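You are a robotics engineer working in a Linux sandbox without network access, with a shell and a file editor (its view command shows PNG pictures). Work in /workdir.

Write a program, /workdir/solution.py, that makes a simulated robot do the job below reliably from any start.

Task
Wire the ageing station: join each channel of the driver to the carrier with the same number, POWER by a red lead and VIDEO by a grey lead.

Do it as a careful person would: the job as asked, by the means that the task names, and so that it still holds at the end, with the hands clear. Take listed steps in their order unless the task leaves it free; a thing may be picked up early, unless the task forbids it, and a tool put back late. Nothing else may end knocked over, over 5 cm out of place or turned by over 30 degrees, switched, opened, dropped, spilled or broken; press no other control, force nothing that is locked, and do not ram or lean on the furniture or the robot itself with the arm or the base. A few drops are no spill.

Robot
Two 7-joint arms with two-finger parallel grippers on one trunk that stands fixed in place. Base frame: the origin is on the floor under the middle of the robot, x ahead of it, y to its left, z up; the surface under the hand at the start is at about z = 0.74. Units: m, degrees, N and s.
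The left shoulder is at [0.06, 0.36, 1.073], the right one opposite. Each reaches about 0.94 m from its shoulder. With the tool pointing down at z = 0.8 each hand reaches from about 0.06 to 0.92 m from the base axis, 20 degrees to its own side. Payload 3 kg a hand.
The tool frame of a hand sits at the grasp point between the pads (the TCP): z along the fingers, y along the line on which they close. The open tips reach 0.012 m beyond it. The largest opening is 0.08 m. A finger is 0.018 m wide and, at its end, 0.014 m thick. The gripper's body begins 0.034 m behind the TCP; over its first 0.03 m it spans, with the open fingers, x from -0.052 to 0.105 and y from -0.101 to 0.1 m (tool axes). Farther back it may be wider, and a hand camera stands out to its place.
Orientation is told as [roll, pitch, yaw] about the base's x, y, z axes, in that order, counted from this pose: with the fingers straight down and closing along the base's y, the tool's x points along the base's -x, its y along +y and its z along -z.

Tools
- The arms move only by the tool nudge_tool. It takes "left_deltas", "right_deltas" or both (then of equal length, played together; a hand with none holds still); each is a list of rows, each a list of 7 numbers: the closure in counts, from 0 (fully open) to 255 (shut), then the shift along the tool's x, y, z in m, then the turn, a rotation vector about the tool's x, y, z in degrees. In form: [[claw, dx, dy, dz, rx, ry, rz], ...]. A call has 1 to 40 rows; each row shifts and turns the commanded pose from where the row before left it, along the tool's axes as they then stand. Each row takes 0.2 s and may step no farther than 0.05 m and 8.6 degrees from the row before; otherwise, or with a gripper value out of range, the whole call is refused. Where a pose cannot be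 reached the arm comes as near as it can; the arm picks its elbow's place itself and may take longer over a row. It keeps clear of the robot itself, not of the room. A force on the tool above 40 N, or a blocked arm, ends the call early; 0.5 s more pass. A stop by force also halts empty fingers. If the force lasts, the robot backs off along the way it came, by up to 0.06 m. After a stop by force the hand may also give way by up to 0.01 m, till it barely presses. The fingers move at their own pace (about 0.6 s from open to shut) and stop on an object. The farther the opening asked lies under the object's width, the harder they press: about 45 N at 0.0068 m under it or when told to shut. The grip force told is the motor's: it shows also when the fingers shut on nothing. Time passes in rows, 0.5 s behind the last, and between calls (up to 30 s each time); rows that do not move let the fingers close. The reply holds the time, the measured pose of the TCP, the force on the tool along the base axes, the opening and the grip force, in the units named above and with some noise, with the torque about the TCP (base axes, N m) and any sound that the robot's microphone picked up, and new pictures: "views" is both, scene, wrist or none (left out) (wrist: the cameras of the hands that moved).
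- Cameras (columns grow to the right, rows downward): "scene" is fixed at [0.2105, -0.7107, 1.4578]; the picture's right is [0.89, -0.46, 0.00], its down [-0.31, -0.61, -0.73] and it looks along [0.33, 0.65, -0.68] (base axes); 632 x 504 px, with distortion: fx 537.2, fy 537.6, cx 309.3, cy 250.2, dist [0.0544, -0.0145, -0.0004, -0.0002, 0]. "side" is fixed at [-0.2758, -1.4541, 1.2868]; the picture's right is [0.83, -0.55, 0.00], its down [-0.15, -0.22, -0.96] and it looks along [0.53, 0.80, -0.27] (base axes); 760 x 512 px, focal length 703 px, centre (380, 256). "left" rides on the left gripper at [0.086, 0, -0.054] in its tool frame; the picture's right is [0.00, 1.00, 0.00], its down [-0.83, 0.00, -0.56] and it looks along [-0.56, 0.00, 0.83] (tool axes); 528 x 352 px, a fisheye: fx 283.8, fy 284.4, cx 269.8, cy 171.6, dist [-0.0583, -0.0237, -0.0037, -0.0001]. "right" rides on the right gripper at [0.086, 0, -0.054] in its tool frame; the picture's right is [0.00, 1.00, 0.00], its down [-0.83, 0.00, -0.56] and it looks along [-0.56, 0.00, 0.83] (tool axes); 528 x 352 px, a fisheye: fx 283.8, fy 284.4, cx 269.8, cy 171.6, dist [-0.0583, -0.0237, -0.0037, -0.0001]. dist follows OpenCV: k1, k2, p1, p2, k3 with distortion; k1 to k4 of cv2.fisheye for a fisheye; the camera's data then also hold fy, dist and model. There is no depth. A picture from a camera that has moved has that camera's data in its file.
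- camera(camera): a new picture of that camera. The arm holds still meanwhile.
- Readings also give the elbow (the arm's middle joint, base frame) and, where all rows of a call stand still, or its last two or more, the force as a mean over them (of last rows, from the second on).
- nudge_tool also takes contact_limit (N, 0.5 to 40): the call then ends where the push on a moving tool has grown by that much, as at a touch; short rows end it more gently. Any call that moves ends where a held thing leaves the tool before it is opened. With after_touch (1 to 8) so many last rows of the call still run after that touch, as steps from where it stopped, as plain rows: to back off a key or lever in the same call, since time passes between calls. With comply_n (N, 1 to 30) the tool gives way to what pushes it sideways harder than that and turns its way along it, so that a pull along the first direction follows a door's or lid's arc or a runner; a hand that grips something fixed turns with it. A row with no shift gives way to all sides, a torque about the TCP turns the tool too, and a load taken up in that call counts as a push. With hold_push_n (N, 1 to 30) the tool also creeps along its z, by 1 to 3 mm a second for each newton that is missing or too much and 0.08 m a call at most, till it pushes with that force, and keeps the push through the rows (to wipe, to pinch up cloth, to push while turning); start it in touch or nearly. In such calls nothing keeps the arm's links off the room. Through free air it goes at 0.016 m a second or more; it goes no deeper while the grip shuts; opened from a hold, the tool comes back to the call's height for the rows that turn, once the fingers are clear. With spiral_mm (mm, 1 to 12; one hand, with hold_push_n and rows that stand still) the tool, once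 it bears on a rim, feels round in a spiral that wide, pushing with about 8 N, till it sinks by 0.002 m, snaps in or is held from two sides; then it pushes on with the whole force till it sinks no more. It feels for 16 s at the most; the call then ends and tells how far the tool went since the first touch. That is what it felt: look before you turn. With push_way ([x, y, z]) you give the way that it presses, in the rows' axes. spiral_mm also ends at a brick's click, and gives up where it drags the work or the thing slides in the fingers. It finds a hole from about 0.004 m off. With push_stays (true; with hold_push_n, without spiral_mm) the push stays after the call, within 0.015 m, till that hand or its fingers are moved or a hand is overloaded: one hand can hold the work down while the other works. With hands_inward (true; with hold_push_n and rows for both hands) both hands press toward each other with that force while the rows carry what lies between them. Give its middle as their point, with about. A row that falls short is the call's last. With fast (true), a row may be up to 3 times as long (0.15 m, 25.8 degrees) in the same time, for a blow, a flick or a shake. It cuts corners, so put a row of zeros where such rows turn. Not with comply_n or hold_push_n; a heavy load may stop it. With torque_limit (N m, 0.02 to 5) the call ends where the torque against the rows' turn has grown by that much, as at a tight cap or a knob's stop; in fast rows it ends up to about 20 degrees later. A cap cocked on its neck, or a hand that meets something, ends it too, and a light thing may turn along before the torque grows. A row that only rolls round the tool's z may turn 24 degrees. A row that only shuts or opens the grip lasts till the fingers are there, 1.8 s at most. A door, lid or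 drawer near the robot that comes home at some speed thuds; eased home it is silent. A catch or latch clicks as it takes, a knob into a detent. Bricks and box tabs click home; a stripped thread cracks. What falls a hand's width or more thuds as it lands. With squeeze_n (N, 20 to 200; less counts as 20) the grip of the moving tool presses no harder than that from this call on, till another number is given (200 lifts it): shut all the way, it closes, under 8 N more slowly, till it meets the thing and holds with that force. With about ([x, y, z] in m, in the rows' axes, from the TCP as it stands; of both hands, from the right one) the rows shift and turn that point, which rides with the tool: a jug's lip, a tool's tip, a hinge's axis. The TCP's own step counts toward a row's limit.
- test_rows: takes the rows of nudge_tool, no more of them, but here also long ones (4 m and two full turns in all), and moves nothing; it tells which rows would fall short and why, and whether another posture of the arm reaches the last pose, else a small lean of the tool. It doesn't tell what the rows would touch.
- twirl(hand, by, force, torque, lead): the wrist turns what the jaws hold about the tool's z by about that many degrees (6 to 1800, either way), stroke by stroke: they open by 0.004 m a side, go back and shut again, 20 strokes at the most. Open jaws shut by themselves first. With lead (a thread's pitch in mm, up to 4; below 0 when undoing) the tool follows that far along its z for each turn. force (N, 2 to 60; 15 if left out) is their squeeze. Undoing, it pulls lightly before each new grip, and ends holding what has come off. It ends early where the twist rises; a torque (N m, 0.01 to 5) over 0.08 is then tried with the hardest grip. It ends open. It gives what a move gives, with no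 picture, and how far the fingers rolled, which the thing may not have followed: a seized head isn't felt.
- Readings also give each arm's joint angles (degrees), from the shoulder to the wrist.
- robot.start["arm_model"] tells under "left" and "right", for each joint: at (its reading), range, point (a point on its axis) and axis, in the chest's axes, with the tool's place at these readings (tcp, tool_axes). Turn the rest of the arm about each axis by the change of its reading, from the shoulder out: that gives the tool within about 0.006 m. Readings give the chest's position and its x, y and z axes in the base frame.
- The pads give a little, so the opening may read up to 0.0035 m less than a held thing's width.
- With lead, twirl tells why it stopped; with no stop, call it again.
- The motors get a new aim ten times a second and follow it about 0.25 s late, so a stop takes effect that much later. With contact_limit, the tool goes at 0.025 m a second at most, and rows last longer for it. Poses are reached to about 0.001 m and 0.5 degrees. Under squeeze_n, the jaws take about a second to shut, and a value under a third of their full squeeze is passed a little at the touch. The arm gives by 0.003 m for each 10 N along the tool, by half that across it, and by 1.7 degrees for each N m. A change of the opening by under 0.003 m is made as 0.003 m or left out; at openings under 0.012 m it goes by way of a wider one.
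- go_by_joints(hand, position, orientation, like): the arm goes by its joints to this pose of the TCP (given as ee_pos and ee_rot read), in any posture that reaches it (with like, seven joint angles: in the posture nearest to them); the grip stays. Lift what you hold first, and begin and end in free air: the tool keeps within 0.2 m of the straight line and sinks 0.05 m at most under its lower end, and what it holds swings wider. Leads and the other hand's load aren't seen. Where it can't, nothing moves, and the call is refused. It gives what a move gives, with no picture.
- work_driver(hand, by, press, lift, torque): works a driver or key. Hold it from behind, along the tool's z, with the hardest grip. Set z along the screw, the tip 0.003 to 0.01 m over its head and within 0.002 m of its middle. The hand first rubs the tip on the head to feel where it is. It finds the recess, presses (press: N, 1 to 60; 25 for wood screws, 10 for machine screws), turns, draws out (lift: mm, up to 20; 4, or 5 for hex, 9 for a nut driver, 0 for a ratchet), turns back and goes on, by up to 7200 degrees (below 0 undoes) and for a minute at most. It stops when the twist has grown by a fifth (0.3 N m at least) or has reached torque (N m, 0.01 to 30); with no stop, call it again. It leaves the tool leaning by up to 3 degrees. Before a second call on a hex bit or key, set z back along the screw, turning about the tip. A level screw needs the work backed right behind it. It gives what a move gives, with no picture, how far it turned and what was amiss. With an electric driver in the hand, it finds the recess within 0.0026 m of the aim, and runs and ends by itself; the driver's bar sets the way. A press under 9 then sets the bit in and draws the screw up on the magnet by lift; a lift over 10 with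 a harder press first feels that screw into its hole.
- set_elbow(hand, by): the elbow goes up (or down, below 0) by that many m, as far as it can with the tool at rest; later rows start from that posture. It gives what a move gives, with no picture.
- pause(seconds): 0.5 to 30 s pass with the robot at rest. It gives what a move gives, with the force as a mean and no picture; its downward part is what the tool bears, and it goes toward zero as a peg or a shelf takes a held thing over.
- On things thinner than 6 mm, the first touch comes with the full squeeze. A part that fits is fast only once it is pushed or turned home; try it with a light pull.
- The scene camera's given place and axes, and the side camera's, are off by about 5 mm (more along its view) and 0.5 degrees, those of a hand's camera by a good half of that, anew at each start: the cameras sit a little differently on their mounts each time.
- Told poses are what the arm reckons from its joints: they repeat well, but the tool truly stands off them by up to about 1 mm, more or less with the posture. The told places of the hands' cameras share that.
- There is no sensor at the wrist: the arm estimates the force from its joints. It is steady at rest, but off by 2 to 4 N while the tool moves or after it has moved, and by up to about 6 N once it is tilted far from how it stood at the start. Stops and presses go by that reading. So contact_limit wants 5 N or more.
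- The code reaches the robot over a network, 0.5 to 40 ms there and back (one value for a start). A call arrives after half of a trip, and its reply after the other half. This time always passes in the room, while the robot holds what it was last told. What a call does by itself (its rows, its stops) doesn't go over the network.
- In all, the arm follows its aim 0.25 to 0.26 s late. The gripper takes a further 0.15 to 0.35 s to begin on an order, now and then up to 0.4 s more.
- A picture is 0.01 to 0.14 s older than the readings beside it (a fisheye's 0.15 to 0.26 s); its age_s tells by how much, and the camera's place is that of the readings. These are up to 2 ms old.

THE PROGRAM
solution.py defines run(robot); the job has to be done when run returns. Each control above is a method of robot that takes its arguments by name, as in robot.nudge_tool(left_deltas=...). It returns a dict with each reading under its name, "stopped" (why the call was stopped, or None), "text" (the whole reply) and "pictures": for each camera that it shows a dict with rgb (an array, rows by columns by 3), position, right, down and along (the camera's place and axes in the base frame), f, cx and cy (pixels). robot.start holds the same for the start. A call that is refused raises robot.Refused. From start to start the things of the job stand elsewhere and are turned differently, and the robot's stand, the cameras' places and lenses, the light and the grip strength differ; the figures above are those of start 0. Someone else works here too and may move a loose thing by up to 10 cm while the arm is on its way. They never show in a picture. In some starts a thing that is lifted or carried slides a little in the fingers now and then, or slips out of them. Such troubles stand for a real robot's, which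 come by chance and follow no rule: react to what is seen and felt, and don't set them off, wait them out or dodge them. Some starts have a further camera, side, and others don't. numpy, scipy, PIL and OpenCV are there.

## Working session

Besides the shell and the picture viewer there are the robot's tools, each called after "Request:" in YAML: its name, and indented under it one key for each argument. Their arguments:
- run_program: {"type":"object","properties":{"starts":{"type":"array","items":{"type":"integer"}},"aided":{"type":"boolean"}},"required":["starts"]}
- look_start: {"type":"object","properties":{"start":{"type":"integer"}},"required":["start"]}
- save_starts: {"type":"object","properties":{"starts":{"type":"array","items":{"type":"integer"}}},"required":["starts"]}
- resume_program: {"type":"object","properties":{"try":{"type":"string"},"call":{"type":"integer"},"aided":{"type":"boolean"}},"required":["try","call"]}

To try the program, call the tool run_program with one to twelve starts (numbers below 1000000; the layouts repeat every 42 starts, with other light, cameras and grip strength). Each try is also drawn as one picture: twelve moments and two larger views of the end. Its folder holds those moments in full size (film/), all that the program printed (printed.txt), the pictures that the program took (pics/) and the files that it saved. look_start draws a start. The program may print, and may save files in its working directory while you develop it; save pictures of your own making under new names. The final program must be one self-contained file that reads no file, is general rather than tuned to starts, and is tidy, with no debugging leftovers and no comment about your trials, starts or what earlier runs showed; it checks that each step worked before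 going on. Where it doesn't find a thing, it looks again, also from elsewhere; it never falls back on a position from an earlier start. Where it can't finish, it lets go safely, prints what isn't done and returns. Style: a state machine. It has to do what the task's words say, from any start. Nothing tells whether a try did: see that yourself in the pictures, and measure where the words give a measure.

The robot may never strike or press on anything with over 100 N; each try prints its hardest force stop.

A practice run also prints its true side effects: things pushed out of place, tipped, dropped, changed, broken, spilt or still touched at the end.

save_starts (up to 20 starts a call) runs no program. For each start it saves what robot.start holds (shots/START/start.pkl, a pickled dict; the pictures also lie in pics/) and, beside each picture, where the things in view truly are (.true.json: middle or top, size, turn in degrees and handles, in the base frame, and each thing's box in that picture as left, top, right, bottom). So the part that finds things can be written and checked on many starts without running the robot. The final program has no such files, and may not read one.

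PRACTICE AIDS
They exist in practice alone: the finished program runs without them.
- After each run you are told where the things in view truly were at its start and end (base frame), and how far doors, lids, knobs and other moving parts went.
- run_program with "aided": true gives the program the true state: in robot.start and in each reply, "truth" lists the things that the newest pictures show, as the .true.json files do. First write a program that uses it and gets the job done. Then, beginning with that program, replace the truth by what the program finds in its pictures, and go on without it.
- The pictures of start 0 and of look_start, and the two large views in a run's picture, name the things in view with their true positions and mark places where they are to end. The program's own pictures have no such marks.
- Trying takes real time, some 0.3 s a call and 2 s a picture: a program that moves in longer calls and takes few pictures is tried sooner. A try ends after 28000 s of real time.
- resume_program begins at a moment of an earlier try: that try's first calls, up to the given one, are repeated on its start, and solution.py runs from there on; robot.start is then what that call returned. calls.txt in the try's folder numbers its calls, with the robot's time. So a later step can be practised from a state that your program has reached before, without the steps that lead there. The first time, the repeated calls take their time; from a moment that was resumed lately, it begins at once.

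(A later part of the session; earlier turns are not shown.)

```bash
cd /workdir && cat src/d_rig.py src/e_survey.py src/f_cord.py
```

```text
# ---------------------------------------------------------------- finding the boxes

def top_pattern(x, y):
    """Where the tops of the boxes are red (POWER labels) and where they are blue."""
    red, blue = np.zeros(x.shape, bool), np.zeros(x.shape, bool)
    for socket in SOCKETS:
        if socket.colour == RED:
            red |= (abs(x - 0.009) < 0.005) & (abs(y - socket.y) < 0.014)
    for centre in CHANNEL_Y:
        blue |= (abs(x - 0.032) < 0.014) & (abs(y - centre) < 0.027) & (abs(y - centre) > 0.006)
    for centre in CARRIER_Y:
        top = (abs(x - 0.026) < 0.026) & (abs(y - centre) < CARRIER_HALF_WIDTH)
        blue |= top & ~((abs(x - 0.032) < 0.014) & (abs(y - centre) < 0.02)) & ~red
    return np.dstack([red, 0.6 * blue]).astype(np.float32)


def locate_rig(views):
    """The rig's pose in the frame of these views, and how well its pattern fits (up to 1)."""
    cell = 0.002
    xs, ys = np.arange(0.4, 1.05, cell), np.arange(-0.75, 0.75, cell)
    points = grid(xs, ys, [BOX_HEIGHT])
    total, weight = 0, 1e-6
    for view in views:
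        smooth = cv2.GaussianBlur(view.rgb, (0, 0), 0.8)
        blueness = smooth[..., 2] / (smooth[..., 1] + 4)
        layers = np.dstack([ramp(view.warmth, 0.06, 0.25), 0.6 * ramp(blueness, 1.05, 1.2),
                            np.ones_like(blueness)])
        nearness = np.linalg.norm(points - view.position, axis=-1, keepdims=True) ** -4
        seen = view.sample(layers, points) * nearness
        total, weight = total + seen[..., :2], weight + seen[..., 2:]
    top = (total / weight).astype(np.float32)
    offsets = grid(np.arange(-45, 46) * cell, np.arange(-190, 191) * cell, [0])
    best = (0, None)
    for yaw in np.arange(-8, 8.1, 0.5):
        local = apply(pose(yaw=-yaw), offsets)
        pattern = cv2.GaussianBlur(top_pattern(local[..., 0], local[..., 1]), (0, 0), 1)
        fit = cv2.matchTemplate(top, pattern, cv2.TM_CCOEFF_NORMED)
        _, score, _, (column, row) = cv2.minMaxLoc(fit)
        if score > best[0]:
            best = (score, pose((xs[row + 45], ys[column + 190], 0), yaw))
    return best[1], best[0]


HOLE_CELL = 0.0002


@functools.lru_cache(maxsize=2)
def hole_pattern(colour):
    reach = 32 if colour == RED else 46
    z, y = np.mgrid[-34:35, -reach:reach + 1] * HOLE_CELL
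    hole = np.hypot(y, z) < 0.0035 if colour == RED else (abs(y) < 0.007) & (abs(z) < 0.0048)
    return cv2.GaussianBlur(1 - hole.astype(np.float32), (0, 0), 1.5)


def find_hole(view, colour, expected, search):
    """Where the socket's dark opening shows on the plane of the front, or None."""
    pattern = hole_pattern(colour)
    margin = round(search / HOLE_CELL)
    up, across = ((np.arange(n + 2 * margin) - n // 2 - margin) * HOLE_CELL for n in pattern.shape)
    points = expected + grid([0], across, up).swapaxes(0, 1)
    sight = expected - view.position
    if sight[0] < 0.55 * np.linalg.norm(sight) or not view.shows(points):
        return None
    fit = cv2.matchTemplate(view.sample(view.rgb, points).mean(-1), pattern, cv2.TM_CCOEFF_NORMED)
    row, column = np.unravel_index(fit.argmax(), fit.shape)
    if fit.max() < 0.72 or not (0 < row < 2 * margin and 0 < column < 2 * margin):
        return None
    peak = [index - margin + (a - c) / (2 * (a - 2 * b + c) - 1e-9) for index, (a, b, c) in
            ((column, fit[row, column - 1:column + 2]), (row, fit[row - 1:row + 2, column]))]
    return expected + np.array([0, *peak]) * HOLE_CELL


def calibrate(hand, views):
    """Fit the camera's mount, the rig frame and the carriers' places to the sockets in the views.
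    Tells how many sockets agree with the fit."""
    first_frame = hand.frame
    spread = np.array([0.003] * 3 + [0.3] * 3 + [0.01] * 3 + [2.0] + [0.0015] * 8)

    def adopt(values):
        values = values * spread
        hand.mount = pose(values[:3], *values[3:6])
        hand.frame = first_frame @ pose(values[6:9], values[9])
        hand.carrier_offsets[:, :2] = values[10:].reshape(4, 2)
        for view in views:
            view.place(hand.frame, hand.mount)

    def errors(values):
        adopt(values)
        misses = [view.project(hand.socket_position(socket)) - pixel for view, socket, pixel in seen]
        return np.concatenate([*misses, 0.4 * values])

    values = np.zeros(len(spread))
    for search in (0.014, 0.004):
        adopt(values)
        holes = [(view, socket, find_hole(view, socket.colour, hand.socket_position(socket), search))
                 for view in views for socket in SOCKETS]
        seen = [(view, socket, view.project(hole)) for view, socket, hole in holes if hole is not None]
        values = optimize.least_squares(errors, values, loss="soft_l1", f_scale=0.7).x
    misses = errors(values)[:2 * len(seen)].reshape(-1, 2)
    return int((np.linalg.norm(misses, axis=1) < 1.5).sum())



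# ---------------------------------------------------------------- finding plugs and cords

SEEMS_HIGHER = {RED: 0.0008, GREY: 0.0017}


def miss_distance(origins, rays, centre, half):
    """How far each ray passes from a box; below 0 where it goes through. Coordinates come first."""
    one, two = [1, 2, 0], [2, 0, 1]
    offset = origins - np.reshape(centre, (3, 1))
    moment = offset[one] * rays[two] - offset[two] * rays[one]
    width = abs(rays[one]) * half[two, None] + abs(rays[two]) * half[one, None]
    return ((abs(moment) - width) / np.sqrt(1.0001 - rays ** 2)).max(0)


@dataclass(eq=False)
class Plug:
    colour: str
    pose: np.ndarray
    match: float = 0.0
    socket: Socket = None
    cord: tuple = None

    @classmethod
    def seated_in(cls, socket):
        return cls(socket.colour, pose((SEATED_X, socket.y, SOCKET_HEIGHT)), socket=socket)

    def settled(self):
        """The same plug, flat on the bench if it is seen to be nearly so. The shade under a plug
        makes it seem a little higher than it is."""
        _, pitch, _ = angles(self.pose)
        height = BODY_HALF[self.colour][2]
        z = self.position[2] - SEEMS_HIGHER[self.colour]
        flat = z < height + 0.002 and abs(pitch + 1.5) < 5
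        place = (*self.position[:2], height if flat else z)
        return Plug(self.colour, pose(place, self.heading, 0 if flat else pitch + 1.5), self.match)

    @property
    def position(self):
        return self.pose[:3, 3]

    @property
    def heading(self):
        return np.degrees(np.arctan2(self.pose[1, 0], self.pose[0, 0]))

    @property
    def parts(self):
        """Middle and half size of the body, the boot, the root of the cord and the tip."""
        body, tip = BODY_HALF[self.colour], TIP_HALF[self.colour]
        return [((0, 0, 0), body), ((-0.019, 0, 0), np.array([0.005, 0.003, 0.003])),
                ((-0.028, 0, 0), np.array([0.004, 0.0017, 0.0017])), ((body[0] + tip[0], 0, 0), tip)]

    def is_among(self, plugs, tolerance=0.007):
        return any(plug.colour == self.colour and np.linalg.norm(plug.position - self.position) < tolerance
                   for plug in plugs)

    def misses(self, origins, rays):
        """For each part, how far each ray passes from it."""
        axes = self.pose[:3, :3].T
        local = axes @ np.atleast_2d(origins - self.position).T, axes @ rays.T
        return np.array([miss_distance(*local, *part) for part in self.parts])

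    def pixels(self, view, margin):
        """The flat indices of the pixels that look at the plug or within a margin of it."""
        rays, sight = view.rays.reshape(-1, 3), self.position - view.position
        near = np.flatnonzero(rays @ np.float32(sight) > np.sqrt(max(sight @ sight - 0.038 ** 2, 0)))
        return near[self.misses(view.position, rays[near]).min(0) < margin]


@functools.lru_cache(maxsize=None)
def body_pattern(colour, heading):
    """Weights that sum to 1 over a plug's body and to -0.6 over a ring around it."""
    steps = np.arange(-22, 23) * CELL
    local = abs(apply(pose(yaw=-heading), grid(steps, steps, [0]))[..., :2])
    outside = (local - BODY_HALF[colour][:2]).max(-1)
    body, ring = ramp(outside, 0.0005, -0.0005), ramp(abs(outside - 0.003), 0.0025, 0.0015)
    return np.float32(body / body.sum() - 0.6 * ring / ring.sum())


def occupancy(views, points, explained=()):
    """How surely each point lies in something red, and in something grey: two views must show that
    colour there and none the bench. What is explained by the given plugs counts only a little. High
    up, where little can hide a thing, the other colour counts against it."""
    shown, clear, denied = 0, 0, 0
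    for view in views:
        layers = np.dstack([view.layers[..., :3], view.layers[..., 1::-1]])
        for plug in explained:
            layers.reshape(-1, 5)[plug.pixels(view, 0.002), COLOURS.index(plug.colour)] *= 0.3
        sample = view.sample(layers, points)
        shown, denied = shown + sample[..., :2], denied + sample[..., 3:]
        clear = np.maximum(clear, sample[..., 2:3])
    shown -= 0.4 * denied * ramp(points[..., 2:], 0.012, 0.02)
    return np.clip(np.minimum(shown - 1, 1 - clear), 0, 1)


def fit_plug(views, guess, others=()):
    """The plug whose outline best explains all the views, starting from a guess."""
    own = COLOURS.index(guess.colour)
    rows = []
    for view in views:
        near = guess.pixels(view, 0.006)
        layers, rays = view.layers.reshape(-1, 4)[near], view.rays.reshape(-1, 3)[near]
        other = cv2.dilate(view.layers[..., 1 - own], disc(2)).ravel()[near]
        pixel = np.linalg.norm(guess.position - view.position) / view.focal[0]
        table = np.column_stack([np.tile([*view.position, pixel], (len(near), 1)), rays, layers[:, own]])
        usable = (layers[:, 3] > 0) & (other < 0.4)
        for plug in others:
            usable &= (plug.misses(view.position, rays).min(0) > 0.001) | (layers[:, own] < 0.5)
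        rows.append(table[usable])
    table = np.vstack(rows)
    origins, pixel, rays, seen = table[:, :3], table[:, 3], table[:, 4:7], table[:, 7]
    spread = np.array([0.004, 0.004, 0.003, 10, 6, 5, 0.3])

    def outline(values):
        *shift, yaw, pitch, roll, swell = values * spread
        plug = Plug(guess.colour, guess.pose @ pose(shift, yaw, pitch, roll))
        cover = ramp(plug.misses(origins, rays) / pixel - swell, 1.2, -1.2)
        plastic, metal = cover[:3].max(0), cover[3] * (guess.colour == GREY)
        return plug, np.clip(seen, np.maximum(plastic, metal / 2), np.maximum(plastic, metal)), cover[0]

    def errors(values):
        return np.append(outline(values)[1] - seen, values)

    plug, model, body = outline(optimize.least_squares(errors, 0 * spread, max_nfev=12, ftol=1e-3).x)
    lacking, extra = np.maximum(model - seen, 0).sum(), np.maximum(seen - model, 0).sum()
    plug.match = (body.sum() - 2 * lacking - 0.3 * extra) / (body.sum() + 20)
    plug.match -= 0.06 * trace_cord(views, plug, 0.03, 30)[1][0]
    return plug


def shares(views, plug):
    """The shares of the plug's outline in which the views show its own colour and the bench."""
    *colours, bench, telling = sum(view.layers.reshape(-1, 4)[plug.pixels(view, 0)].sum(0) for view in views)
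    return colours[COLOURS.index(plug.colour)] / (telling + 1), bench / (telling + 1)


def guess_plugs(colour, solid, points):
    """Rough poses of the plugs in a grid of occupancy. Each round erases what it has found, so that
    the next one sees the plugs that touch those."""
    columns = np.minimum(solid[..., :-2], solid[..., 2:])
    footprint = columns.max(-1)
    headings = np.arange(0, 180, 10)
    guesses = []
    for _ in range(3):
        fits = np.array([cv2.filter2D(footprint, -1, body_pattern(colour, heading))
                         for heading in headings])
        best = fits.max(0)
        for row, column in np.argwhere((best > 0.45) & (best == cv2.dilate(best, disc(20)))):
            if footprint[row, column] < 0.3:
                continue
            filled = columns[row, column]
            place = points[row, column, 1 + np.argmax(filled >= 0.8 * filled.max())]
            guesses.append(Plug(colour, pose(place, headings[fits[:, row, column].argmax()])))
            local = apply(np.linalg.inv(guesses[-1].pose), points[:, :, 0])
            footprint[np.all(abs(local[..., :2]) < BODY_HALF[colour][:2] + (0.006, 0.001), -1)] = 0
    return guesses


def find_plugs(views, low, high, expected=()):
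    """The loose plugs between two values of y. Those that are expected are also found half hidden."""
    points = grid(np.arange(-0.32, 0.14, CELL), np.arange(low - 0.03, high + 0.03, CELL),
                  np.arange(0.003, 0.025, 0.003))
    solid = occupancy(views, points)
    plugs = [guess for index, colour in enumerate(COLOURS)
             for guess in guess_plugs(colour, solid[..., index], points)]
    plugs += [plug for plug in expected if low < plug.position[1] < high
              and not plug.is_among(plugs, 0.011) and shares(views, plug)[1] < 0.3]
    for index, guess in enumerate(plugs):
        close = neighbours(guess, plugs)
        fits = [fit_plug(views, Plug(guess.colour, guess.pose @ pose(yaw=flip)), close) for flip in (0, 180)]
        plugs[index] = max(fits, key=lambda plug: plug.match)
    for _ in range(2):
        plugs = [plug for plug in plugs if plug.match > 0.25]
        for index, plug in enumerate(plugs):
            if neighbours(plug, plugs):
                plugs[index] = fit_plug(views, plug, neighbours(plug, plugs))
    return [plug for plug in plugs if plug.match > 0.35 and low < plug.position[1] < high]


def neighbours(plug, plugs):
    return [other for other in plugs if other is not plug and other.colour == plug.colour
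            and np.linalg.norm(other.position - plug.position) < 0.038]


CORD_STEP = 0.005


def cord_misfit(views, colour, points):
    """0 where all views put a cord of this colour, 1 where one of them denies it."""
    red, grey, bench, telling = np.moveaxis([view.sample(view.soft_layers, points) for view in views], -1, 0)
    own = (red if colour == RED else grey).sum(0)
    doubt = 0.45 * ramp(own, 2, 0) + 0.55 * ramp(own - 0.4 * telling.sum(0), 0, -1)
    return np.maximum(bench.max(0), doubt)


def trace_cord(views, plug, length=CORD_LENGTH / 2, beam=400):
    """The likeliest courses of a plug's cord: their points and their costs, from the best on."""
    turns = np.radians(grid([-22, -13, -6, 0, 6, 13, 22], [-9, 0, 9]).reshape(-1, 2))
    paths = apply(plug.pose, [[(-BOOT_END, 0, 0)]])
    courses = np.array([[np.radians(plug.heading + 180), np.arcsin(-plug.pose[2, 0])]])
    costs = np.zeros(1)
    for _ in range(round(length / CORD_STEP)):
        parents = np.repeat(np.arange(len(costs)), len(turns))
        courses = (courses[:, None] + turns).reshape(-1, 2)
        costs = (costs[:, None] + (turns ** 2) @ (2.0, 4.0)).ravel()
        yaw, climb = courses.T
        way = np.column_stack([np.cos(yaw) * np.cos(climb), np.sin(yaw) * np.cos(climb), np.sin(climb)])
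        ends = paths[parents, -1] + CORD_STEP * way
        landed = ends[:, 2] < CORD_RADIUS
        ends[landed, 2], courses[landed, 1] = CORD_RADIUS, 0
        costs += cord_misfit(views, plug.colour, ends) + 3 * ends[:, 2]
        order = np.argsort(costs)
        cells = np.round(np.column_stack([ends / (0.003, 0.003, 0.004), courses / (0.17, 0.3)]))
        kept = order[np.sort(np.unique(cells[order] @ 300.0 ** np.arange(5), return_index=True)[1])[:beam]]
        paths = np.concatenate([paths[parents[kept]], ends[kept, None]], axis=1)
        courses, costs = courses[kept], costs[kept]
    return paths, costs


def join_cost(first, second):
    """How badly two traced halves make one cord; near 0 if they do."""
    (paths_a, costs_a), (paths_b, costs_b) = first, second
    ways_a, ways_b = ((paths[:, -1] - paths[:, -2]) / CORD_STEP for paths in (paths_a, paths_b))
    gap = paths_b[None, :, -1] - paths_a[:, None, -1]
    along = np.sum(gap * ways_a[:, None], -1)
    across = np.linalg.norm(gap - along[..., None] * ways_a[:, None], axis=-1)
    bend = np.linalg.norm(ways_a[:, None] + ways_b, axis=-1)
    detour = (costs_a - costs_a[0])[:, None] + costs_b - costs_b[0]
    return np.min(detour + across / 0.004 + abs(along) / 0.008 + 2 * bend)


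def pair_up(ends, cost):
    """The cheapest way to join these ends two by two: its cost, and the pairs."""
    if len(ends) < 2:
        return 15.0 * len(ends), []
    first, *rest = ends
    total, pairs = pair_up(rest, cost)
    best = total + 15.0, pairs
    for other in rest:
        if cost(first, other) < 30:
            total, pairs = pair_up([end for end in rest if end is not other], cost)
            if total + cost(first, other) < best[0]:
                best = total + cost(first, other), [(first, other), *pairs]
    return best
```

```bash
cd /workdir && cat src/g_grasp.py
```

```text
# ---------------------------------------------------------------- planning a grasp

class Relief:
    """What stands in the way around a plug, as three maps: the heights of the rigid things, the
    heights of the leads that lie about as low as the plug, and where cords hang above that."""

    CELL = 0.002

    def __init__(self, views, target, loose, seated):
        self.corner = np.array([-0.34, target.position[1] - 0.17])
        self.sweep_height = target.position[2] + BODY_HALF[target.colour][2] + 0.001
        xs, ys = (start + self.CELL * np.arange(n) for start, n in zip(self.corner, (260, 170)))
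        levels = np.arange(-0.012, 0.067, 0.003)
        solid = occupancy(views, grid(xs, ys, levels), without=target).max(-1) > 0.5
        upright = np.pad(np.ones((1, 1, 3)), ((1, 1), (1, 1), (0, 0)))
        runs = ndimage.find_objects(ndimage.label(solid, upright)[0])
        self.rigid, self.low, self.high = np.zeros((3, len(xs), len(ys)))
        for row, column, run in runs:
            middle = levels[run].mean()
            if middle > self.sweep_height + 0.003:
                self.high[row, column] = 1
            elif levels[run][-1] > 0.001:
                self.low[row, column] = max(middle, CORD_RADIUS) + CORD_RADIUS
        for socket in seated:
            if abs(socket.y - target.position[1]) < 0.11:
                path = trace_cord(views, Plug.seated_in(socket), 0.11, 100)[0][0]
                hanging = self.cells(path[path[:, 2] > self.sweep_height + 0.003])
                cv2.polylines(self.high, [np.int32(hanging[:, ::-1])], False, 1, 2)
        ground = grid(xs, ys, [0])
        for low, high in BOXES:
            inside = np.all((ground > np.subtract(low, 0.003)) & (ground < np.add(high, 0.003)), -1)
            self.rigid[inside] = np.maximum(self.rigid[inside], high[2] + 0.001)
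        for plug in [*loose, *map(Plug.seated_in, seated)]:
            heights = self.rigid if plug.socket else self.low
            local = apply(np.linalg.inv(plug.pose), ground + (0, 0, plug.position[2]))
            for centre, half in plug.parts:
                inside = np.all(abs(local - centre)[..., :2] < half[:2] + 0.001, -1)
                heights[inside] = np.maximum(heights[inside], plug.position[2] + half[2])

    def cells(self, points):
        return np.rint((points[..., :2] - self.corner) / self.CELL).astype(int)

    def read(self, layer, points):
        rows, columns = np.moveaxis(np.clip(self.cells(points), 0, np.subtract(layer.shape, 1)), -1, 0)
        return layer[rows, columns]

    def blocked(self, points):
        """Whether any of the points lies in something rigid."""
        return np.any(self.read(self.rigid, points) > points[..., 2], -1)

    def clutter(self, points):
        """A cost of about 1 for each point that lies well inside a low lead."""
        return ramp(self.read(self.low, points) - points[..., 2], -0.0005, 0.0035).sum(-1)

    def overhead(self, points, weights=1):
        """The weight of the points that have a cord hanging above them."""
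        return (self.read(self.high, points) * weights).sum(-1)

    def crowding(self, spots, heading):
        """The cost of a plug lying at each of these spots, to be gripped there later."""
        def around(length, width, z):
            area = grid(span(-length, length, 0.003), span(-width, width, 0.003), [z])
            return spots[:, None] * (1, 1, 0) + apply(pose(yaw=heading), area.reshape(-1, 3))

        near_edge = (spots[:, 0] < -0.24) | (abs(spots[:, 1]) > max(CARRIER_Y) + 0.09)
        return (0.3 * self.clutter(around(0.024, 0.027, 0.0045))
                + 0.05 * self.overhead(around(0.018, 0.021, 0))
                + 10 * self.blocked(around(0.027, 0.039, 0.03)) + 20 * near_edge)


@functools.lru_cache(maxsize=None)
def underside(opening, width):
    """Points under the gripper, and on the way of its fingertips as they close on this width."""
    tips = grid(span(-FINGER_HALF_WIDTH, FINGER_HALF_WIDTH, 0.003),
                span(width / 2 + 0.003, opening / 2 + FINGER_THICKNESS, 0.002), [FINGER_REACH])
    rest = [grid(span(low[0], high[0], 0.008), span(low[1], high[1], 0.006), [high[2]])
            for low, high in [*gripper_boxes(opening)[2:], CAMERA_BOX]]
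    return np.vstack([points.reshape(-1, 3) for points in (tips, tips * (1, -1, 1), *rest)])


@dataclass
class Grasp:
    tool: np.ndarray
    entry: np.ndarray
    opening: float
    cost: float


def options(**choices):
    """All combinations of the choices, each a {value: cost}, from the cheapest on."""
    combinations = itertools.product(*(choice.items() for choice in choices.values()))
    priced = [(sum(cost for _, cost in chosen), [value for value, _ in chosen]) for chosen in combinations]
    return sorted(priced, key=lambda option: option[0])


def both_ways(costs):
    return {sign * value: cost for value, cost in costs.items() for sign in (1, -1)}


PLUG_GRASPS = options(lift={0.002: 0, 0.0035: 0.3, 0.005: 0.8, 0.0065: 2},
                      along={-0.002: 0, -0.006: 0.6, 0.0: 0.4, -0.009: 2},
                      aside=both_ways({0: 0, 0.0025: 0.6}), gap={0.005: 0, 0.0025: 0.5},
                      yaw=both_ways({0: 0, 8: 0.8, 16: 2.2}),
                      pitch={0: 0, -7: 0.5, -14: 1.1, -21: 2, 8: 1},
                      roll=both_ways({0: 0, 3: 0.8, 6: 2}))
CORD_GRASPS = options(lift={0: 0}, along={0: 0},
                      aside=both_ways({0: 0, 0.002: 0.5}), gap={0.006: 0, 0.004: 0.7},
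                      yaw=both_ways({0: 0, 20: 0.8, 40: 2}),
                      pitch={0: 0, -8: 0.8, -15: 2}, roll={0: 0})
SWEEPS = np.arange(-0.06, 0.061, 0.005)


def plan_entry(relief, tool, opening, side):
    """Where to come down so that no hanging cord gets between the fingers, where it would catch on
    the pads, and the cost of that. From there the hand goes sideways, pushing such cords away."""
    reach = opening / 2 + FINGER_THICKNESS + 0.002
    area = grid(span(-0.012, 0.012, 0.002), span(-reach, reach, 0.002), [FINGER_REACH]).reshape(-1, 3)
    weights = 0.6 * ramp(abs(area[:, 1]), reach + 0.001, opening / 2)
    rise = max(relief.sweep_height - apply(tool, (0, 0, FINGER_REACH))[2], 0.004)
    shifts = SWEEPS[:, None] * tool[:3, 1] * (1, 1, 0) + (0, 0, rise)
    costs = (relief.overhead(apply(tool, area) + shifts[:, None], weights)
             + 30 * abs(SWEEPS) + 0.7 * (shifts[:, 1] * side < -0.001))
    blocked = relief.blocked(apply(tool, underside(opening, opening)) + shifts[:, None])
    middle = len(SWEEPS) // 2
    for outward in (np.s_[middle:], np.s_[middle::-1]):
        costs[outward][np.logical_or.accumulate(blocked[outward])] = np.inf
    return shifted(tool, shifts[costs.argmin()]), costs.min()


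def plan_grasp(relief, place, half, grasps, reachable, side=0, limit=40.0):
    """The cheapest of these grasps of a thing with this pose and these half sizes, or None. It
    prefers to come in from the given side."""
    bottom = pose(place[:3, 3] - (0, 0, half[2]), angles(place)[0])
    best = None
    for cost, (lift, along, aside, gap, yaw, pitch, roll) in grasps:
        if cost >= limit:
            break
        if abs(aside) > gap - 0.002:
            continue
        slant = np.radians(abs(yaw))
        opening = round(2 * (half[1] / np.cos(slant) + FINGER_HALF_WIDTH * np.tan(slant) + gap), 3)
        tool = bottom @ tool_pose((along, aside, lift), yaw, pitch, roll) @ pose((0, 0, -FINGER_REACH))
        points = apply(tool, underside(opening, 2 * half[1]))
        cost += relief.clutter(points)
        if cost >= limit or relief.blocked(points + (0, 0, 0.003)):
            continue
        entry, entry_cost = plan_entry(relief, tool, opening, side)
        if cost + entry_cost < limit and reachable(tool):
            limit = cost + entry_cost
            best = Grasp(tool, entry, opening, limit)
    return best


def as_held(tool, plug):
    """The plug's pose in the tool frame, once the pads have centred and squared it."""
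    local = np.linalg.inv(tool @ FINGERS_DOWN) @ plug.pose
    pitch = -np.degrees(np.arctan2(local[2, 0], local[0, 0]))
    return FINGERS_DOWN @ pose(local[:3, 3] * (1, 0, 1), pitch=pitch)


def plan_plug_grasp(relief, hand, plug, socket, limit):
    """A grasp with which the hand can also bring the plug home."""
    def reachable(tool):
        home = Plug.seated_in(socket).pose @ np.linalg.inv(as_held(tool, plug))
        tips = apply(home, grid([-FINGER_HALF_WIDTH, FINGER_HALF_WIDTH], [0], [0, FINGER_REACH]))
        return min(hand.spare_reach(tool), hand.spare_reach(home)) > 0 and tips[..., 0].max() < -0.003

    side = np.sign(socket.y - plug.position[1])
    return plan_grasp(relief, plug.pose, BODY_HALF[plug.colour], PLUG_GRASPS, reachable, side, limit)


def is_covered(relief, plug):
    """Whether a cord crosses the front of the plug."""
    front = grid(span(0, 0.026, 0.002), span(-0.012, 0.012, 0.002), [BODY_HALF[plug.colour][2]])
    points = apply(plug.pose, front.reshape(-1, 3))
    return relief.clutter(points) + relief.overhead(points) > 4


def plan_cord_grasp(relief, hand, plug):
    """A grasp of the plug's own cord, as close to the plug as there is room."""
    path, best = plug.cord[0][0], None
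    for index in range(1, len(path) - 1, 2):
        way = path[index - 1] - path[index + 1]
        place = pose(path[index], np.degrees(np.arctan2(way[1], way[0])))
        farther = 0.25 * index
        grasp = plan_grasp(relief, place, np.full(3, CORD_RADIUS), CORD_GRASPS,
                           lambda tool: hand.spare_reach(tool) > 0, limit=(best.cost if best else 30) - farther)
        if grasp:
            best = replace(grasp, cost=grasp.cost + farther)
    return best


def plan_pull(relief, plug, tool):
    """The shift of a hand on the plug's cord that draws the plug to a freer place."""
    way = (tool[:3, 3] - plug.position) * (1, 1, 0)
    lever = np.linalg.norm(way)
    lengths, turns = grid([0.03, 0.045, 0.06, 0.08], [0, -20, 20, -45, 45]).reshape(-1, 2).T
    shifts = np.array([apply(pose(yaw=turn), way * length / lever) for length, turn in zip(lengths, turns)])
    towed = way + shifts
    spots = plug.position + towed * (1 - lever / np.linalg.norm(towed, axis=1, keepdims=True))
    return shifts[np.argmin(relief.crowding(spots, plug.heading) + 50 * lengths + 0.01 * abs(turns))]


def free_spot(relief, plug):
    """A pose close to the plug's own where it would lie flat and free."""
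    ys = plug.position[1] + span(-0.08, 0.08, 0.01)
    spots = grid(span(-0.19, -0.07, 0.01), ys, [0]).reshape(-1, 3)
    under = grid(span(-0.024, 0.024, 0.003), span(-0.009, 0.009, 0.003), [0.001]).reshape(-1, 3)
    costs = (relief.crowding(spots, 0) + 0.2 * relief.clutter(spots[:, None] + under)
             + 0.2 * relief.overhead(spots[:, None] + under)
             + 60 * np.linalg.norm(spots - plug.position, axis=1))
    return pose(spots[costs.argmin()] + (0, 0, BODY_HALF[plug.colour][2]))


# ---------------------------------------------------------------- planning the order

def loop_of(link):
    """Where the cord will hang, about, once this link is wired."""
    half_span = abs(link.y - link.mate.y) / 2
    depth = np.sqrt((CORD_LENGTH / 2.15) ** 2 - half_span ** 2)
    across = np.linspace(-1, 1, 61)
    return np.column_stack([SEATED_X - BOOT_END - depth * (1 - abs(across) ** 2.2),
                            (link.y + link.mate.y) / 2 + half_span * across])


def burial(plug, link):
    """The cost of this link's cord and plugs being in the way of a plug that is still loose."""
    loop = loop_of(link)
    distances = np.linalg.norm(loop - plug.position[:2], axis=1)
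    lying = ramp(loop[distances.argmin(), 0], -0.1, -0.135)
    beside = min(abs(plug.position[1] - socket.y) for socket in (link, link.mate))
    return (ramp(distances.min(), 0.035, 0.015) * (1.5 + 3 * lying)
            + 3 * ramp(plug.position[0], -0.07, -0.05) * ramp(beside, 0.055, 0.04))


def first_move(lead, link):
    """The cost of wiring the link with this lead, the plug to begin with and its socket. The left
    plug goes to the left socket, so that the cord isn't twisted."""
    leftward = sum(plug.pose[:3, 1] for plug in lead) + (0, 0.5, 0)
    plugs = sorted(lead, key=lambda plug: plug.position @ leftward)
    moves = list(zip(plugs, sorted((link, link.mate), key=lambda socket: socket.y)))
    ways = []
    for side, (plug, socket), (partner, mate) in ((1, *moves), (-1, *moves[::-1])):
        first, second = (np.linalg.norm(p.position[:2] - (-0.04, s.y)) for p, s in ((plug, socket), (partner, mate)))
        crossing = ramp(side * (socket.y - partner.position[1]), -0.025, 0.01)
        ways.append(((first / 0.1) ** 2 + 0.4 * (second / 0.1) ** 2 + 4 * crossing, plug, socket))
    return min(ways, key=lambda way: way[0])


def squeeze(link, wired):
    """The cost of working next to seated plugs, mostly of working between two."""
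    return (0, 0.2, 3)[sum(abs(other.y - link.y) < 0.035 for other in wired)]


def plan_order(leads, wired):
    """For each lead and link that could come next, the cost of finishing the job that way."""
    move = {(lead, link): first_move(lead, link)[0]
            for lead in leads for link in LINKS if link.colour == lead[0].colour}
    buried = {(lead, link): sum(burial(plug, link) for plug in lead) for lead in leads for link in LINKS}

    def outlook(leads, wired):
        return {(lead, link): move[lead, link] + squeeze(link, wired)
                + sum(buried[lead, other] for other in wired) + rest(leads - {lead}, wired | {link})
                for lead, link in move if lead in leads and link not in wired}

    @functools.lru_cache(maxsize=None)
    def rest(leads, wired):
        return min(outlook(leads, wired).values(), default=0)

    return outlook(frozenset(leads), frozenset(wired))
```

```bash
cd /workdir && cat src/h_job.py src/z_dev.py
```

```text
# ---------------------------------------------------------------- the job

# Views of the sockets: y, tilt of the line of sight, lead of the camera's axis, yaw and roll.
SOCKET_VIEWS = ((0.30, 54, 4, 0, 0), (0.25, 50, -11, 0, 0), (0.19, 52, 2, -25, 0), (0.19, 52, 2, 25, 0),
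                (0.12, 50, 4, 0, 18), (0.12, 50, 4, 0, -18), (0.05, 54, 4, 0, 0), (-0.03, 54, 4, 0, 0))
CARRY_HEIGHT, CLEAR_HEIGHT = 0.062, 0.18
HARDEST_PUSH = 33
GOOD_GRASP = 6.0
TRIES_PER_PLUG, TRIES_IN_ALL = 10, 70


class Wiring:
    """The state machine. Each state is a method that does one step and returns the next state."""

    def __init__(self, robot):
        self.robot = robot
        self.hands = [Hand(robot, "left"), Hand(robot, "right")]
        self.hand = self.hands[0]
        self.seated = set()
        self.loose = []
        self.partner_places = {}
        self.views, self.surveyed = [], (0, 0)
        self.plug = self.socket = self.grasp = self.held = self.relief = None
        self.idle_force, self.felt = None, False
        self.tries = self.all_tries = self.pulls = self.overviews = 0

    def run(self):
        state = self.locate
        while state:
            state = state()

    def use(self, hand):
        for other in self.hands:
            if other is not hand:
                other.park()
        self.hand = hand

    # ------------------------------------------------------------ looking

    def locate(self):
        views = [View(self.robot.start["pictures"][hand.name], hand) for hand in self.hands]
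        rig, score = locate_rig(views)
        for hand in self.hands:
            hand.frame = hand.frame @ rig
        return self.calibrate

    def calibrate(self):
        for hand in self.hands:
            self.use(hand)
            views = [hand.look_at(np.array([0, hand.side * y, SOCKET_HEIGHT]), 0.14, *how)
                     for y, *how in SOCKET_VIEWS]
            calibrate(hand, [view for view in views if view])
        return self.overview

    def look_down(self, y):
        return self.hand.look_at(np.array([-0.125, y, 0]), 0.29, 1, 13)

    def look_across(self, y):
        return self.hand.look_at(np.array([-0.1, y, 0]), 0.3, 42, 3)

    def overview(self):
        """Look at the whole bench, each hand at its own side."""
        self.overviews += 1
        views = []
        for hand in sorted(self.hands, key=lambda hand: hand is not self.hand):
            self.use(hand)
            views += [self.look_down(hand.side * y) for y in (0.06, 0.22, 0.38)]
            views += [self.look_across(hand.side * y) for y in (0.32, 0.12)]
        self.take_in(views, -0.5, 0.5)
        self.surveyed = (0, 0)
        return self.choose

    def survey(self):
        """Look at the chosen plug and its surroundings from three sides."""
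        y = self.plug.position[1]
        side = np.sign(self.hand.aim[1, 3] - y)
        views = [self.look_down(y + 0.13 * side), self.look_across(y), self.look_down(y - 0.13 * side)]
        self.take_in(views, y - 0.2, y + 0.2)
        self.surveyed = (y - 0.06, y + 0.06)
        return self.choose

    def take_in(self, views, low, high):
        self.views = [view for view in views if view]
        found = find_plugs(self.views, low, high)
        for plug in found:
            plug.cord = trace_cord(self.views, plug)
        self.loose = found + [
            old for old in self.loose if not low + 0.03 < old.position[1] < high - 0.03
            and all(new.colour != old.colour or separation(new.pose, old.pose)[0] > 0.03 for new in found)]

    # ------------------------------------------------------------ choosing

    def leads(self):
        """The pairs of plugs that share a cord; a seated plug comes first in its pair."""
        @functools.lru_cache(maxsize=None)
        def cost(first, second):
            if second.socket:
                return np.inf
            if first.socket:
                apart = np.linalg.norm(second.position - self.partner_places.get(first.socket, first.position))
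            else:
                apart = max(np.linalg.norm(second.position - first.position) - 0.05, 0)
            return min(join_cost(first.cord, second.cord), 14) + min(apart / 0.02, 10)

        ends = [Plug.seated_in(socket) for socket in self.seated if socket.mate not in self.seated]
        for plug in ends:
            plug.cord = trace_cord(self.views, plug)
        return [pair for colour in COLOURS
                for pair in pair_up([plug for plug in ends + self.loose if plug.colour == colour], cost)[1]]

    def is_surveyed(self, plug):
        return self.surveyed[0] < plug.position[1] < self.surveyed[1]

    def choose(self):
        if len(self.seated) == len(SOCKETS):
            return self.finish
        self.tries, self.all_tries = self.tries + 1, self.all_tries + 0.5
        if self.tries > 2 * TRIES_PER_PLUG or self.all_tries > TRIES_IN_ALL:
            return self.finish
        if len(self.loose) + len(self.seated) != len(SOCKETS) and not self.overviews:
            return self.overview
        leads = self.leads()
        begun = [lead for lead in leads if lead[0].socket]
        if begun:
            self.socket, self.plug = begun[0][0].socket.mate, begun[0][1]
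        else:
            outlook = plan_order(leads, [link for link in LINKS if {link, link.mate} & self.seated])
            if not outlook:
                return self.overview
            lead, link = min(outlook, key=lambda job: (not self.is_surveyed(first_move(*job)[1]), outlook[job]))
            _, self.plug, self.socket = first_move(lead, link)
            self.partner_places[self.socket] = lead[lead[0] is self.plug].position
        places = [tool_pose(place) for place in (self.plug.position, (0, self.socket.y, SOCKET_HEIGHT))]
        self.use(max(self.hands, key=lambda hand: min(map(hand.spare_reach, places))
                     + 0.03 * (hand is self.hand)))
        return self.approach if self.is_surveyed(self.plug) else self.survey

    # ------------------------------------------------------------ picking up

    def plan(self):
        """Plan a grasp of the plug. The more often it has been pulled about, the worse one will do."""
        others = [plug for plug in self.loose if separation(plug.pose, self.plug.pose)[0] > 0.007]
        self.relief = Relief(self.views, self.plug, others, self.seated)
        self.grasp = plan_plug_grasp(self.relief, self.hand, self.plug.settled(), self.socket,
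                                     GOOD_GRASP + 3 * self.pulls)
        return self.grasp

    def hover(self):
        return self.hand.fly(shifted(self.grasp.entry, (0, 0, 0.05)), opening=self.grasp.opening)

    def approach(self):
        """Go above the plug, and see from there whether it still lies as it did."""
        self.surveyed = (0, 0)
        if self.plan():
            self.hover()
            view = self.hand.look()
        else:
            view = self.hand.look_at(self.plug.position, 0.17, 30, 12)
        close = neighbours(self.plug, self.loose)
        if match_in(view, self.plug) < 0.6:
            return self.choose
        self.views.append(view)
        self.plug = fit_plug(self.views, self.plug, close)
        return self.pick if self.plan() else self.pull_free

    def take(self, narrowest, widest):
        """Go down and close the fingers. Tells whether they hold something of such a width."""
        hand, tool, entry = self.hand, self.grasp.tool, self.grasp.entry
        hand.travel(shifted(entry, (0, 0, 0.05)), opening=self.grasp.opening)
        hand.move(shifted(entry, (0, 0, 0.035)))
        hand.trim()
        if not hand.move(entry, at_height(tool, entry[2, 3]), step=0.005, contact_limit=10):
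            return False
        hand.trim()
        hand.move(tool, step=0.003, contact_limit=8)
        if hand.pose[2, 3] > tool[2, 3] + 0.002:
            return False
        hand.move(rest=2, opening=0)
        return narrowest - 0.0022 < hand.opening < widest + 0.0003

    def pick(self):
        width = 2 * BODY_HALF[self.plug.colour][1]
        if not self.take(width, width):
            return self.let_go
        self.held = as_held(self.hand.pose, self.plug.settled())
        self.hand.look()
        return self.carry

    def pull_free(self):
        """Draw a plug that can't be gripped where it lies to a freer place, by its own cord."""
        self.pulls += 1
        self.plug.cord = trace_cord(self.views, self.plug)
        self.grasp = plan_cord_grasp(self.relief, self.hand, self.plug)
        if not self.grasp or not self.hover():
            return self.choose
        if self.take(2 * CORD_RADIUS, 0.008):
            raised = shifted(self.hand.aim, (0, 0, 0.004))
            goal = shifted(raised, plan_pull(self.relief, self.plug, raised))
            self.hand.move(raised, goal, shifted(goal, (0, 0, -0.002)), step=0.005, contact_limit=10)
        return self.let_go

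    def let_go(self):
        if self.hand.claw == 255:
            self.hand.move(rest=2, opening=max(self.hand.opening + 0.007, 0.014))
        return self.rise

    def rise(self):
        """Go up until no cord can still hang on a finger. If one does, slip out from under it."""
        hand = self.hand
        for turn in (0, 50, -50, 0):
            start, idle = hand.aim, hand.force
            if hand.move(at_height(start, CLEAR_HEIGHT), step=0.01, contact_limit=11):
                break
            pull = (hand.force - idle) * (1, 1, 0)
            slack = at_height(hand.pose, max(hand.pose[2, 3] - 0.04, 0.08))
            slack = shifted(slack, 0.03 * pull / (np.linalg.norm(pull) + 1))
            hand.move(slack, step=0.01, contact_limit=11)
            hand.move(tool_pose(hand.aim[:3, 3], turn), opening=FULL_OPENING, contact_limit=11)
        return self.choose

    # ------------------------------------------------------------ plugging in

    def tool_for(self, x, z=None):
        """The tool's pose that holds the plug square to its socket, this far from home."""
        place = self.hand.socket_position(self.socket) + (SEATED_X + x, 0, 0)
        return (pose(place) if z is None else at_height(pose(place), z)) @ np.linalg.inv(self.held)

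    def holds_plug(self):
        return self.hand.opening > 2 * BODY_HALF[self.plug.colour][1] - 0.003

    @property
    def depth(self):
        """How far the held plug still is from home, below 0."""
        return (self.hand.pose @ self.held)[0, 3] - self.hand.socket_position(self.socket)[0] - SEATED_X

    @property
    def rim(self):
        """The depth at which the plug's tip reaches the front of the box."""
        return -2 * TIP_HALF[self.plug.colour][0]

    def carry(self):
        hand = self.hand
        way = [shifted(hand.aim, (0, 0, 0.003))]
        if is_covered(self.relief, self.plug):
            way.append(shifted(way[0], (0, 0, 0.005) - 0.025 * self.plug.pose[:3, 0] * (1, 1, 0)))
        ahead = self.tool_for(-0.04, CARRY_HEIGHT)
        lifted = at_height(way[-1], ahead[2, 3])
        way += [lifted, shifted(lifted, (min(ahead[0, 3] - lifted[0, 3], 0), 0, 0)), ahead, self.tool_for(-0.03)]
        arrived = hand.move(*way, step=0.01, turn=4, contact_limit=min(10 + 1.5 * self.tries, 22))
        if not self.holds_plug():
            return self.let_go
        if not arrived:
            return self.put_down
        hand.look()
        return self.line_up

    def line_up(self):
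        for gap in (0.01, 0.006, 0.0035):
            self.hand.trim()
            self.hand.move(self.tool_for(self.rim - gap), step=0.004, contact_limit=12)
        self.idle_force, self.felt = self.hand.force, False
        return self.push

    def push(self):
        """Push in small steps until the plug snaps home."""
        hand = self.hand
        for _ in range(25):
            hand.move(shifted(hand.aim, (0.002, 0, 0)))
            force = (self.idle_force - hand.force)[0]
            if hand.snapped:
                return self.release
            if force > 11 and self.depth < self.rim + 0.002 and not self.felt:
                return self.feel
            if force > HARDEST_PUSH or self.depth > 0.008 or not self.holds_plug():
                break
        return self.withdraw

    def feel(self):
        """The tip bears on the front of the box: feel round for the hole."""
        hand = self.hand
        hand.look()
        self.felt = True
        hand.move(hand.pose, rest=1)
        hand.move(rest=2, hold_push_n=12, spiral_mm=6, push_way=self.held[:3, 0].tolist())
        hand.trim()
        if hand.snapped:
            return self.release
        return self.push if self.depth > self.rim + 0.001 else self.withdraw

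    def withdraw(self):
        self.hand.look()
        self.hand.trim()
        self.hand.move(shifted(self.hand.aim, (-0.03 - self.depth, 0, 0)), step=0.004)
        return self.put_down if self.holds_plug() else self.let_go

    def release(self):
        hand = self.hand
        self.seated.add(self.socket)
        self.loose = [plug for plug in self.loose if separation(plug.pose, self.plug.pose)[0] > 0.007]
        self.tries = self.pulls = self.overviews = 0
        hand.move(hand.pose, rest=1)
        beside = [np.sign(other.y - self.socket.y) for other in self.seated
                  if 0 < abs(other.y - self.socket.y) < 0.035]
        hand.move(rest=2, opening=hand.opening + (0.009, 0.006, 0.0042)[len(beside)])
        hand.move(shifted(hand.aim, (0, -0.001 * sum(beside), 0)))
        return self.rise

    def put_down(self):
        hand = self.hand
        tool = shifted(free_spot(self.relief, self.plug), (0, 0, 0.001)) @ np.linalg.inv(self.held)
        height = max(hand.aim[2, 3], tool[2, 3] + CARRY_HEIGHT * (hand.aim[2, 3] > 0.035))
        hand.move(at_height(hand.aim, height), at_height(tool, height), step=0.01, turn=4, contact_limit=14)
        hand.move(at_height(hand.aim, tool[2, 3]), step=0.005, contact_limit=8)
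        return self.let_go

    # ------------------------------------------------------------ ending

    def finish(self):
        for hand in self.hands:
            hand.park()
        for socket in SOCKETS:
            if socket not in self.seated:
                print(f"Not done: no plug in {socket}.")


def run(robot):
    Wiring(robot).run()


import json, time, pickle
def _plain(o):
    if isinstance(o, dict): return {k: _plain(v) for k, v in o.items() if k != 'rgb'}
    if isinstance(o, (list, tuple)): return [_plain(v) for v in o]
    if isinstance(o, np.ndarray): return o.tolist()
    if isinstance(o, np.generic): return o.item()
    return o
NOTES = []
def note(*a): NOTES.append(' '.join(map(str, a)))
def pl(p): return '%s(%d,%d,%.1f y%d p%d r%d m%.2f)' % (p.colour[0], *(p.position * 1000), *angles(p.pose), p.match)
def ps(m): return '(%.1f,%.1f,%.1f y%.1f p%.1f r%.1f)' % (*(m[:3, 3] * 1000), *angles(m))
def sk(s): return ('D' if s.on_driver else 'C') + str(s.channel + 1) + s.colour[0]
class Recorder:
    def __init__(self, robot):
        self._r = robot; self.start = robot.start; self.Refused = robot.Refused
        self.log = [('start', {}, _plain(robot.start))]; self.time = 0
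    def __getattr__(self, name):
        def call(**k):
            o = getattr(self._r, name)(**k)
            self.log.append((name, _plain(k), {a: b for a, b in _plain(o).items() if a != 'text'} | {'text': o['text'] if 'spiral_mm' in k else ' '.join(l for l in o['text'].split('\n') if 'heard' in l)}))
            self.time = o.get('time', self.time)
            if o.get('stopped'): note('     STOP', len(self.log) - 1, o['stopped'])
            if 'heard' in o['text'] and 'snap' not in o['text']: note('     HEARD', len(self.log) - 1, self.log[-1][2]['text'])
            return o
        return call
import random
def HOOK(w, name, n):
    if name == 'carry' and w.tries <= 2 and random.random() < 0.4:
        d = (0, random.uniform(-2, 2) / 1000, random.choice((-1, 1)) * random.uniform(2, 5) / 1000)
        w.held = w.held @ pose(d); note('     INJECT', n, np.round(np.array(d) * 1000, 1))

def run(robot):
    np.set_printoptions(precision=4, suppress=True, linewidth=200)
    rec = Recorder(robot)
    w = Wiring(rec); state = w.locate; counts = {}
    try:
        while state:
            n0, t0, name = len(rec.log), time.process_time(), state.__name__
            if HOOK: HOOK(w, name, n0)
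            counts[name] = counts.get(name, 0) + 1
            state = state()
            h = w.hand; info = ''
            if name in ('overview', 'survey'): info = '%d+%d ' % (len(w.loose), len(w.seated)) + ' '.join(pl(p) for p in sorted(w.loose, key=lambda p: -p.position[1]) if name == 'overview' or abs(p.position[1] - np.mean(w.surveyed)) < 0.2)
            if name == 'choose' and w.plug: info = '%s %s -> %s' % (h.name, pl(w.plug), sk(w.socket))
            if name in ('approach', 'pull_free'): info = pl(w.plug) + (' grasp %s o%.0f c%.1f s%.0f' % (ps(w.grasp.tool @ FINGERS_DOWN), w.grasp.opening * 1000, w.grasp.cost, (w.grasp.entry - w.grasp.tool)[1, 3] * 1000) if w.grasp else ' no grasp')
            if name in ('pick', 'pull_free'): info += ' w%.1f' % (h.opening * 1000)
            if name == 'pick': info += ' held %s' % ps(FINGERS_DOWN @ w.held) if state == w.carry else ' FAILED at %s' % ps(h.pose @ FINGERS_DOWN)
            if name in ('push', 'feel', 'line_up'):
                R = [r for r in rec.log[n0:] if r[0] == 'nudge_tool']; x1 = R[-1][2][h.name + '_ee_pos'][0]
                info = ' '.join('%.1f:%.0f' % ((w.depth - w.rim + r[2][h.name + '_ee_pos'][0] - x1) * 1000, -r[2][h.name + '_wrist_force'][0]) for r in R) + ' off %s' % ((h.pose - w.tool_for(0))[1:3, 3] * 1000).round(1) + ' SNAP' * h.snapped
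            note('%d-%d t%.0f cpu%.0f %s: %s' % (n0, len(rec.log) - 1, rec.time, time.process_time() - t0, name, info))
    finally:
        print('seated', len(w.seated), {k: v for k, v in counts.items() if k not in ('locate', 'calibrate', 'choose', 'release', 'finish', 'survey', 'approach', 'rise', 'line_up', 'push')})
        if not hasattr(type(robot), 'replay'):
            json.dump(rec.log, open('log.json', 'w'))
            open('notes.txt', 'w').write('\n'.join(NOTES) + '\n')
```

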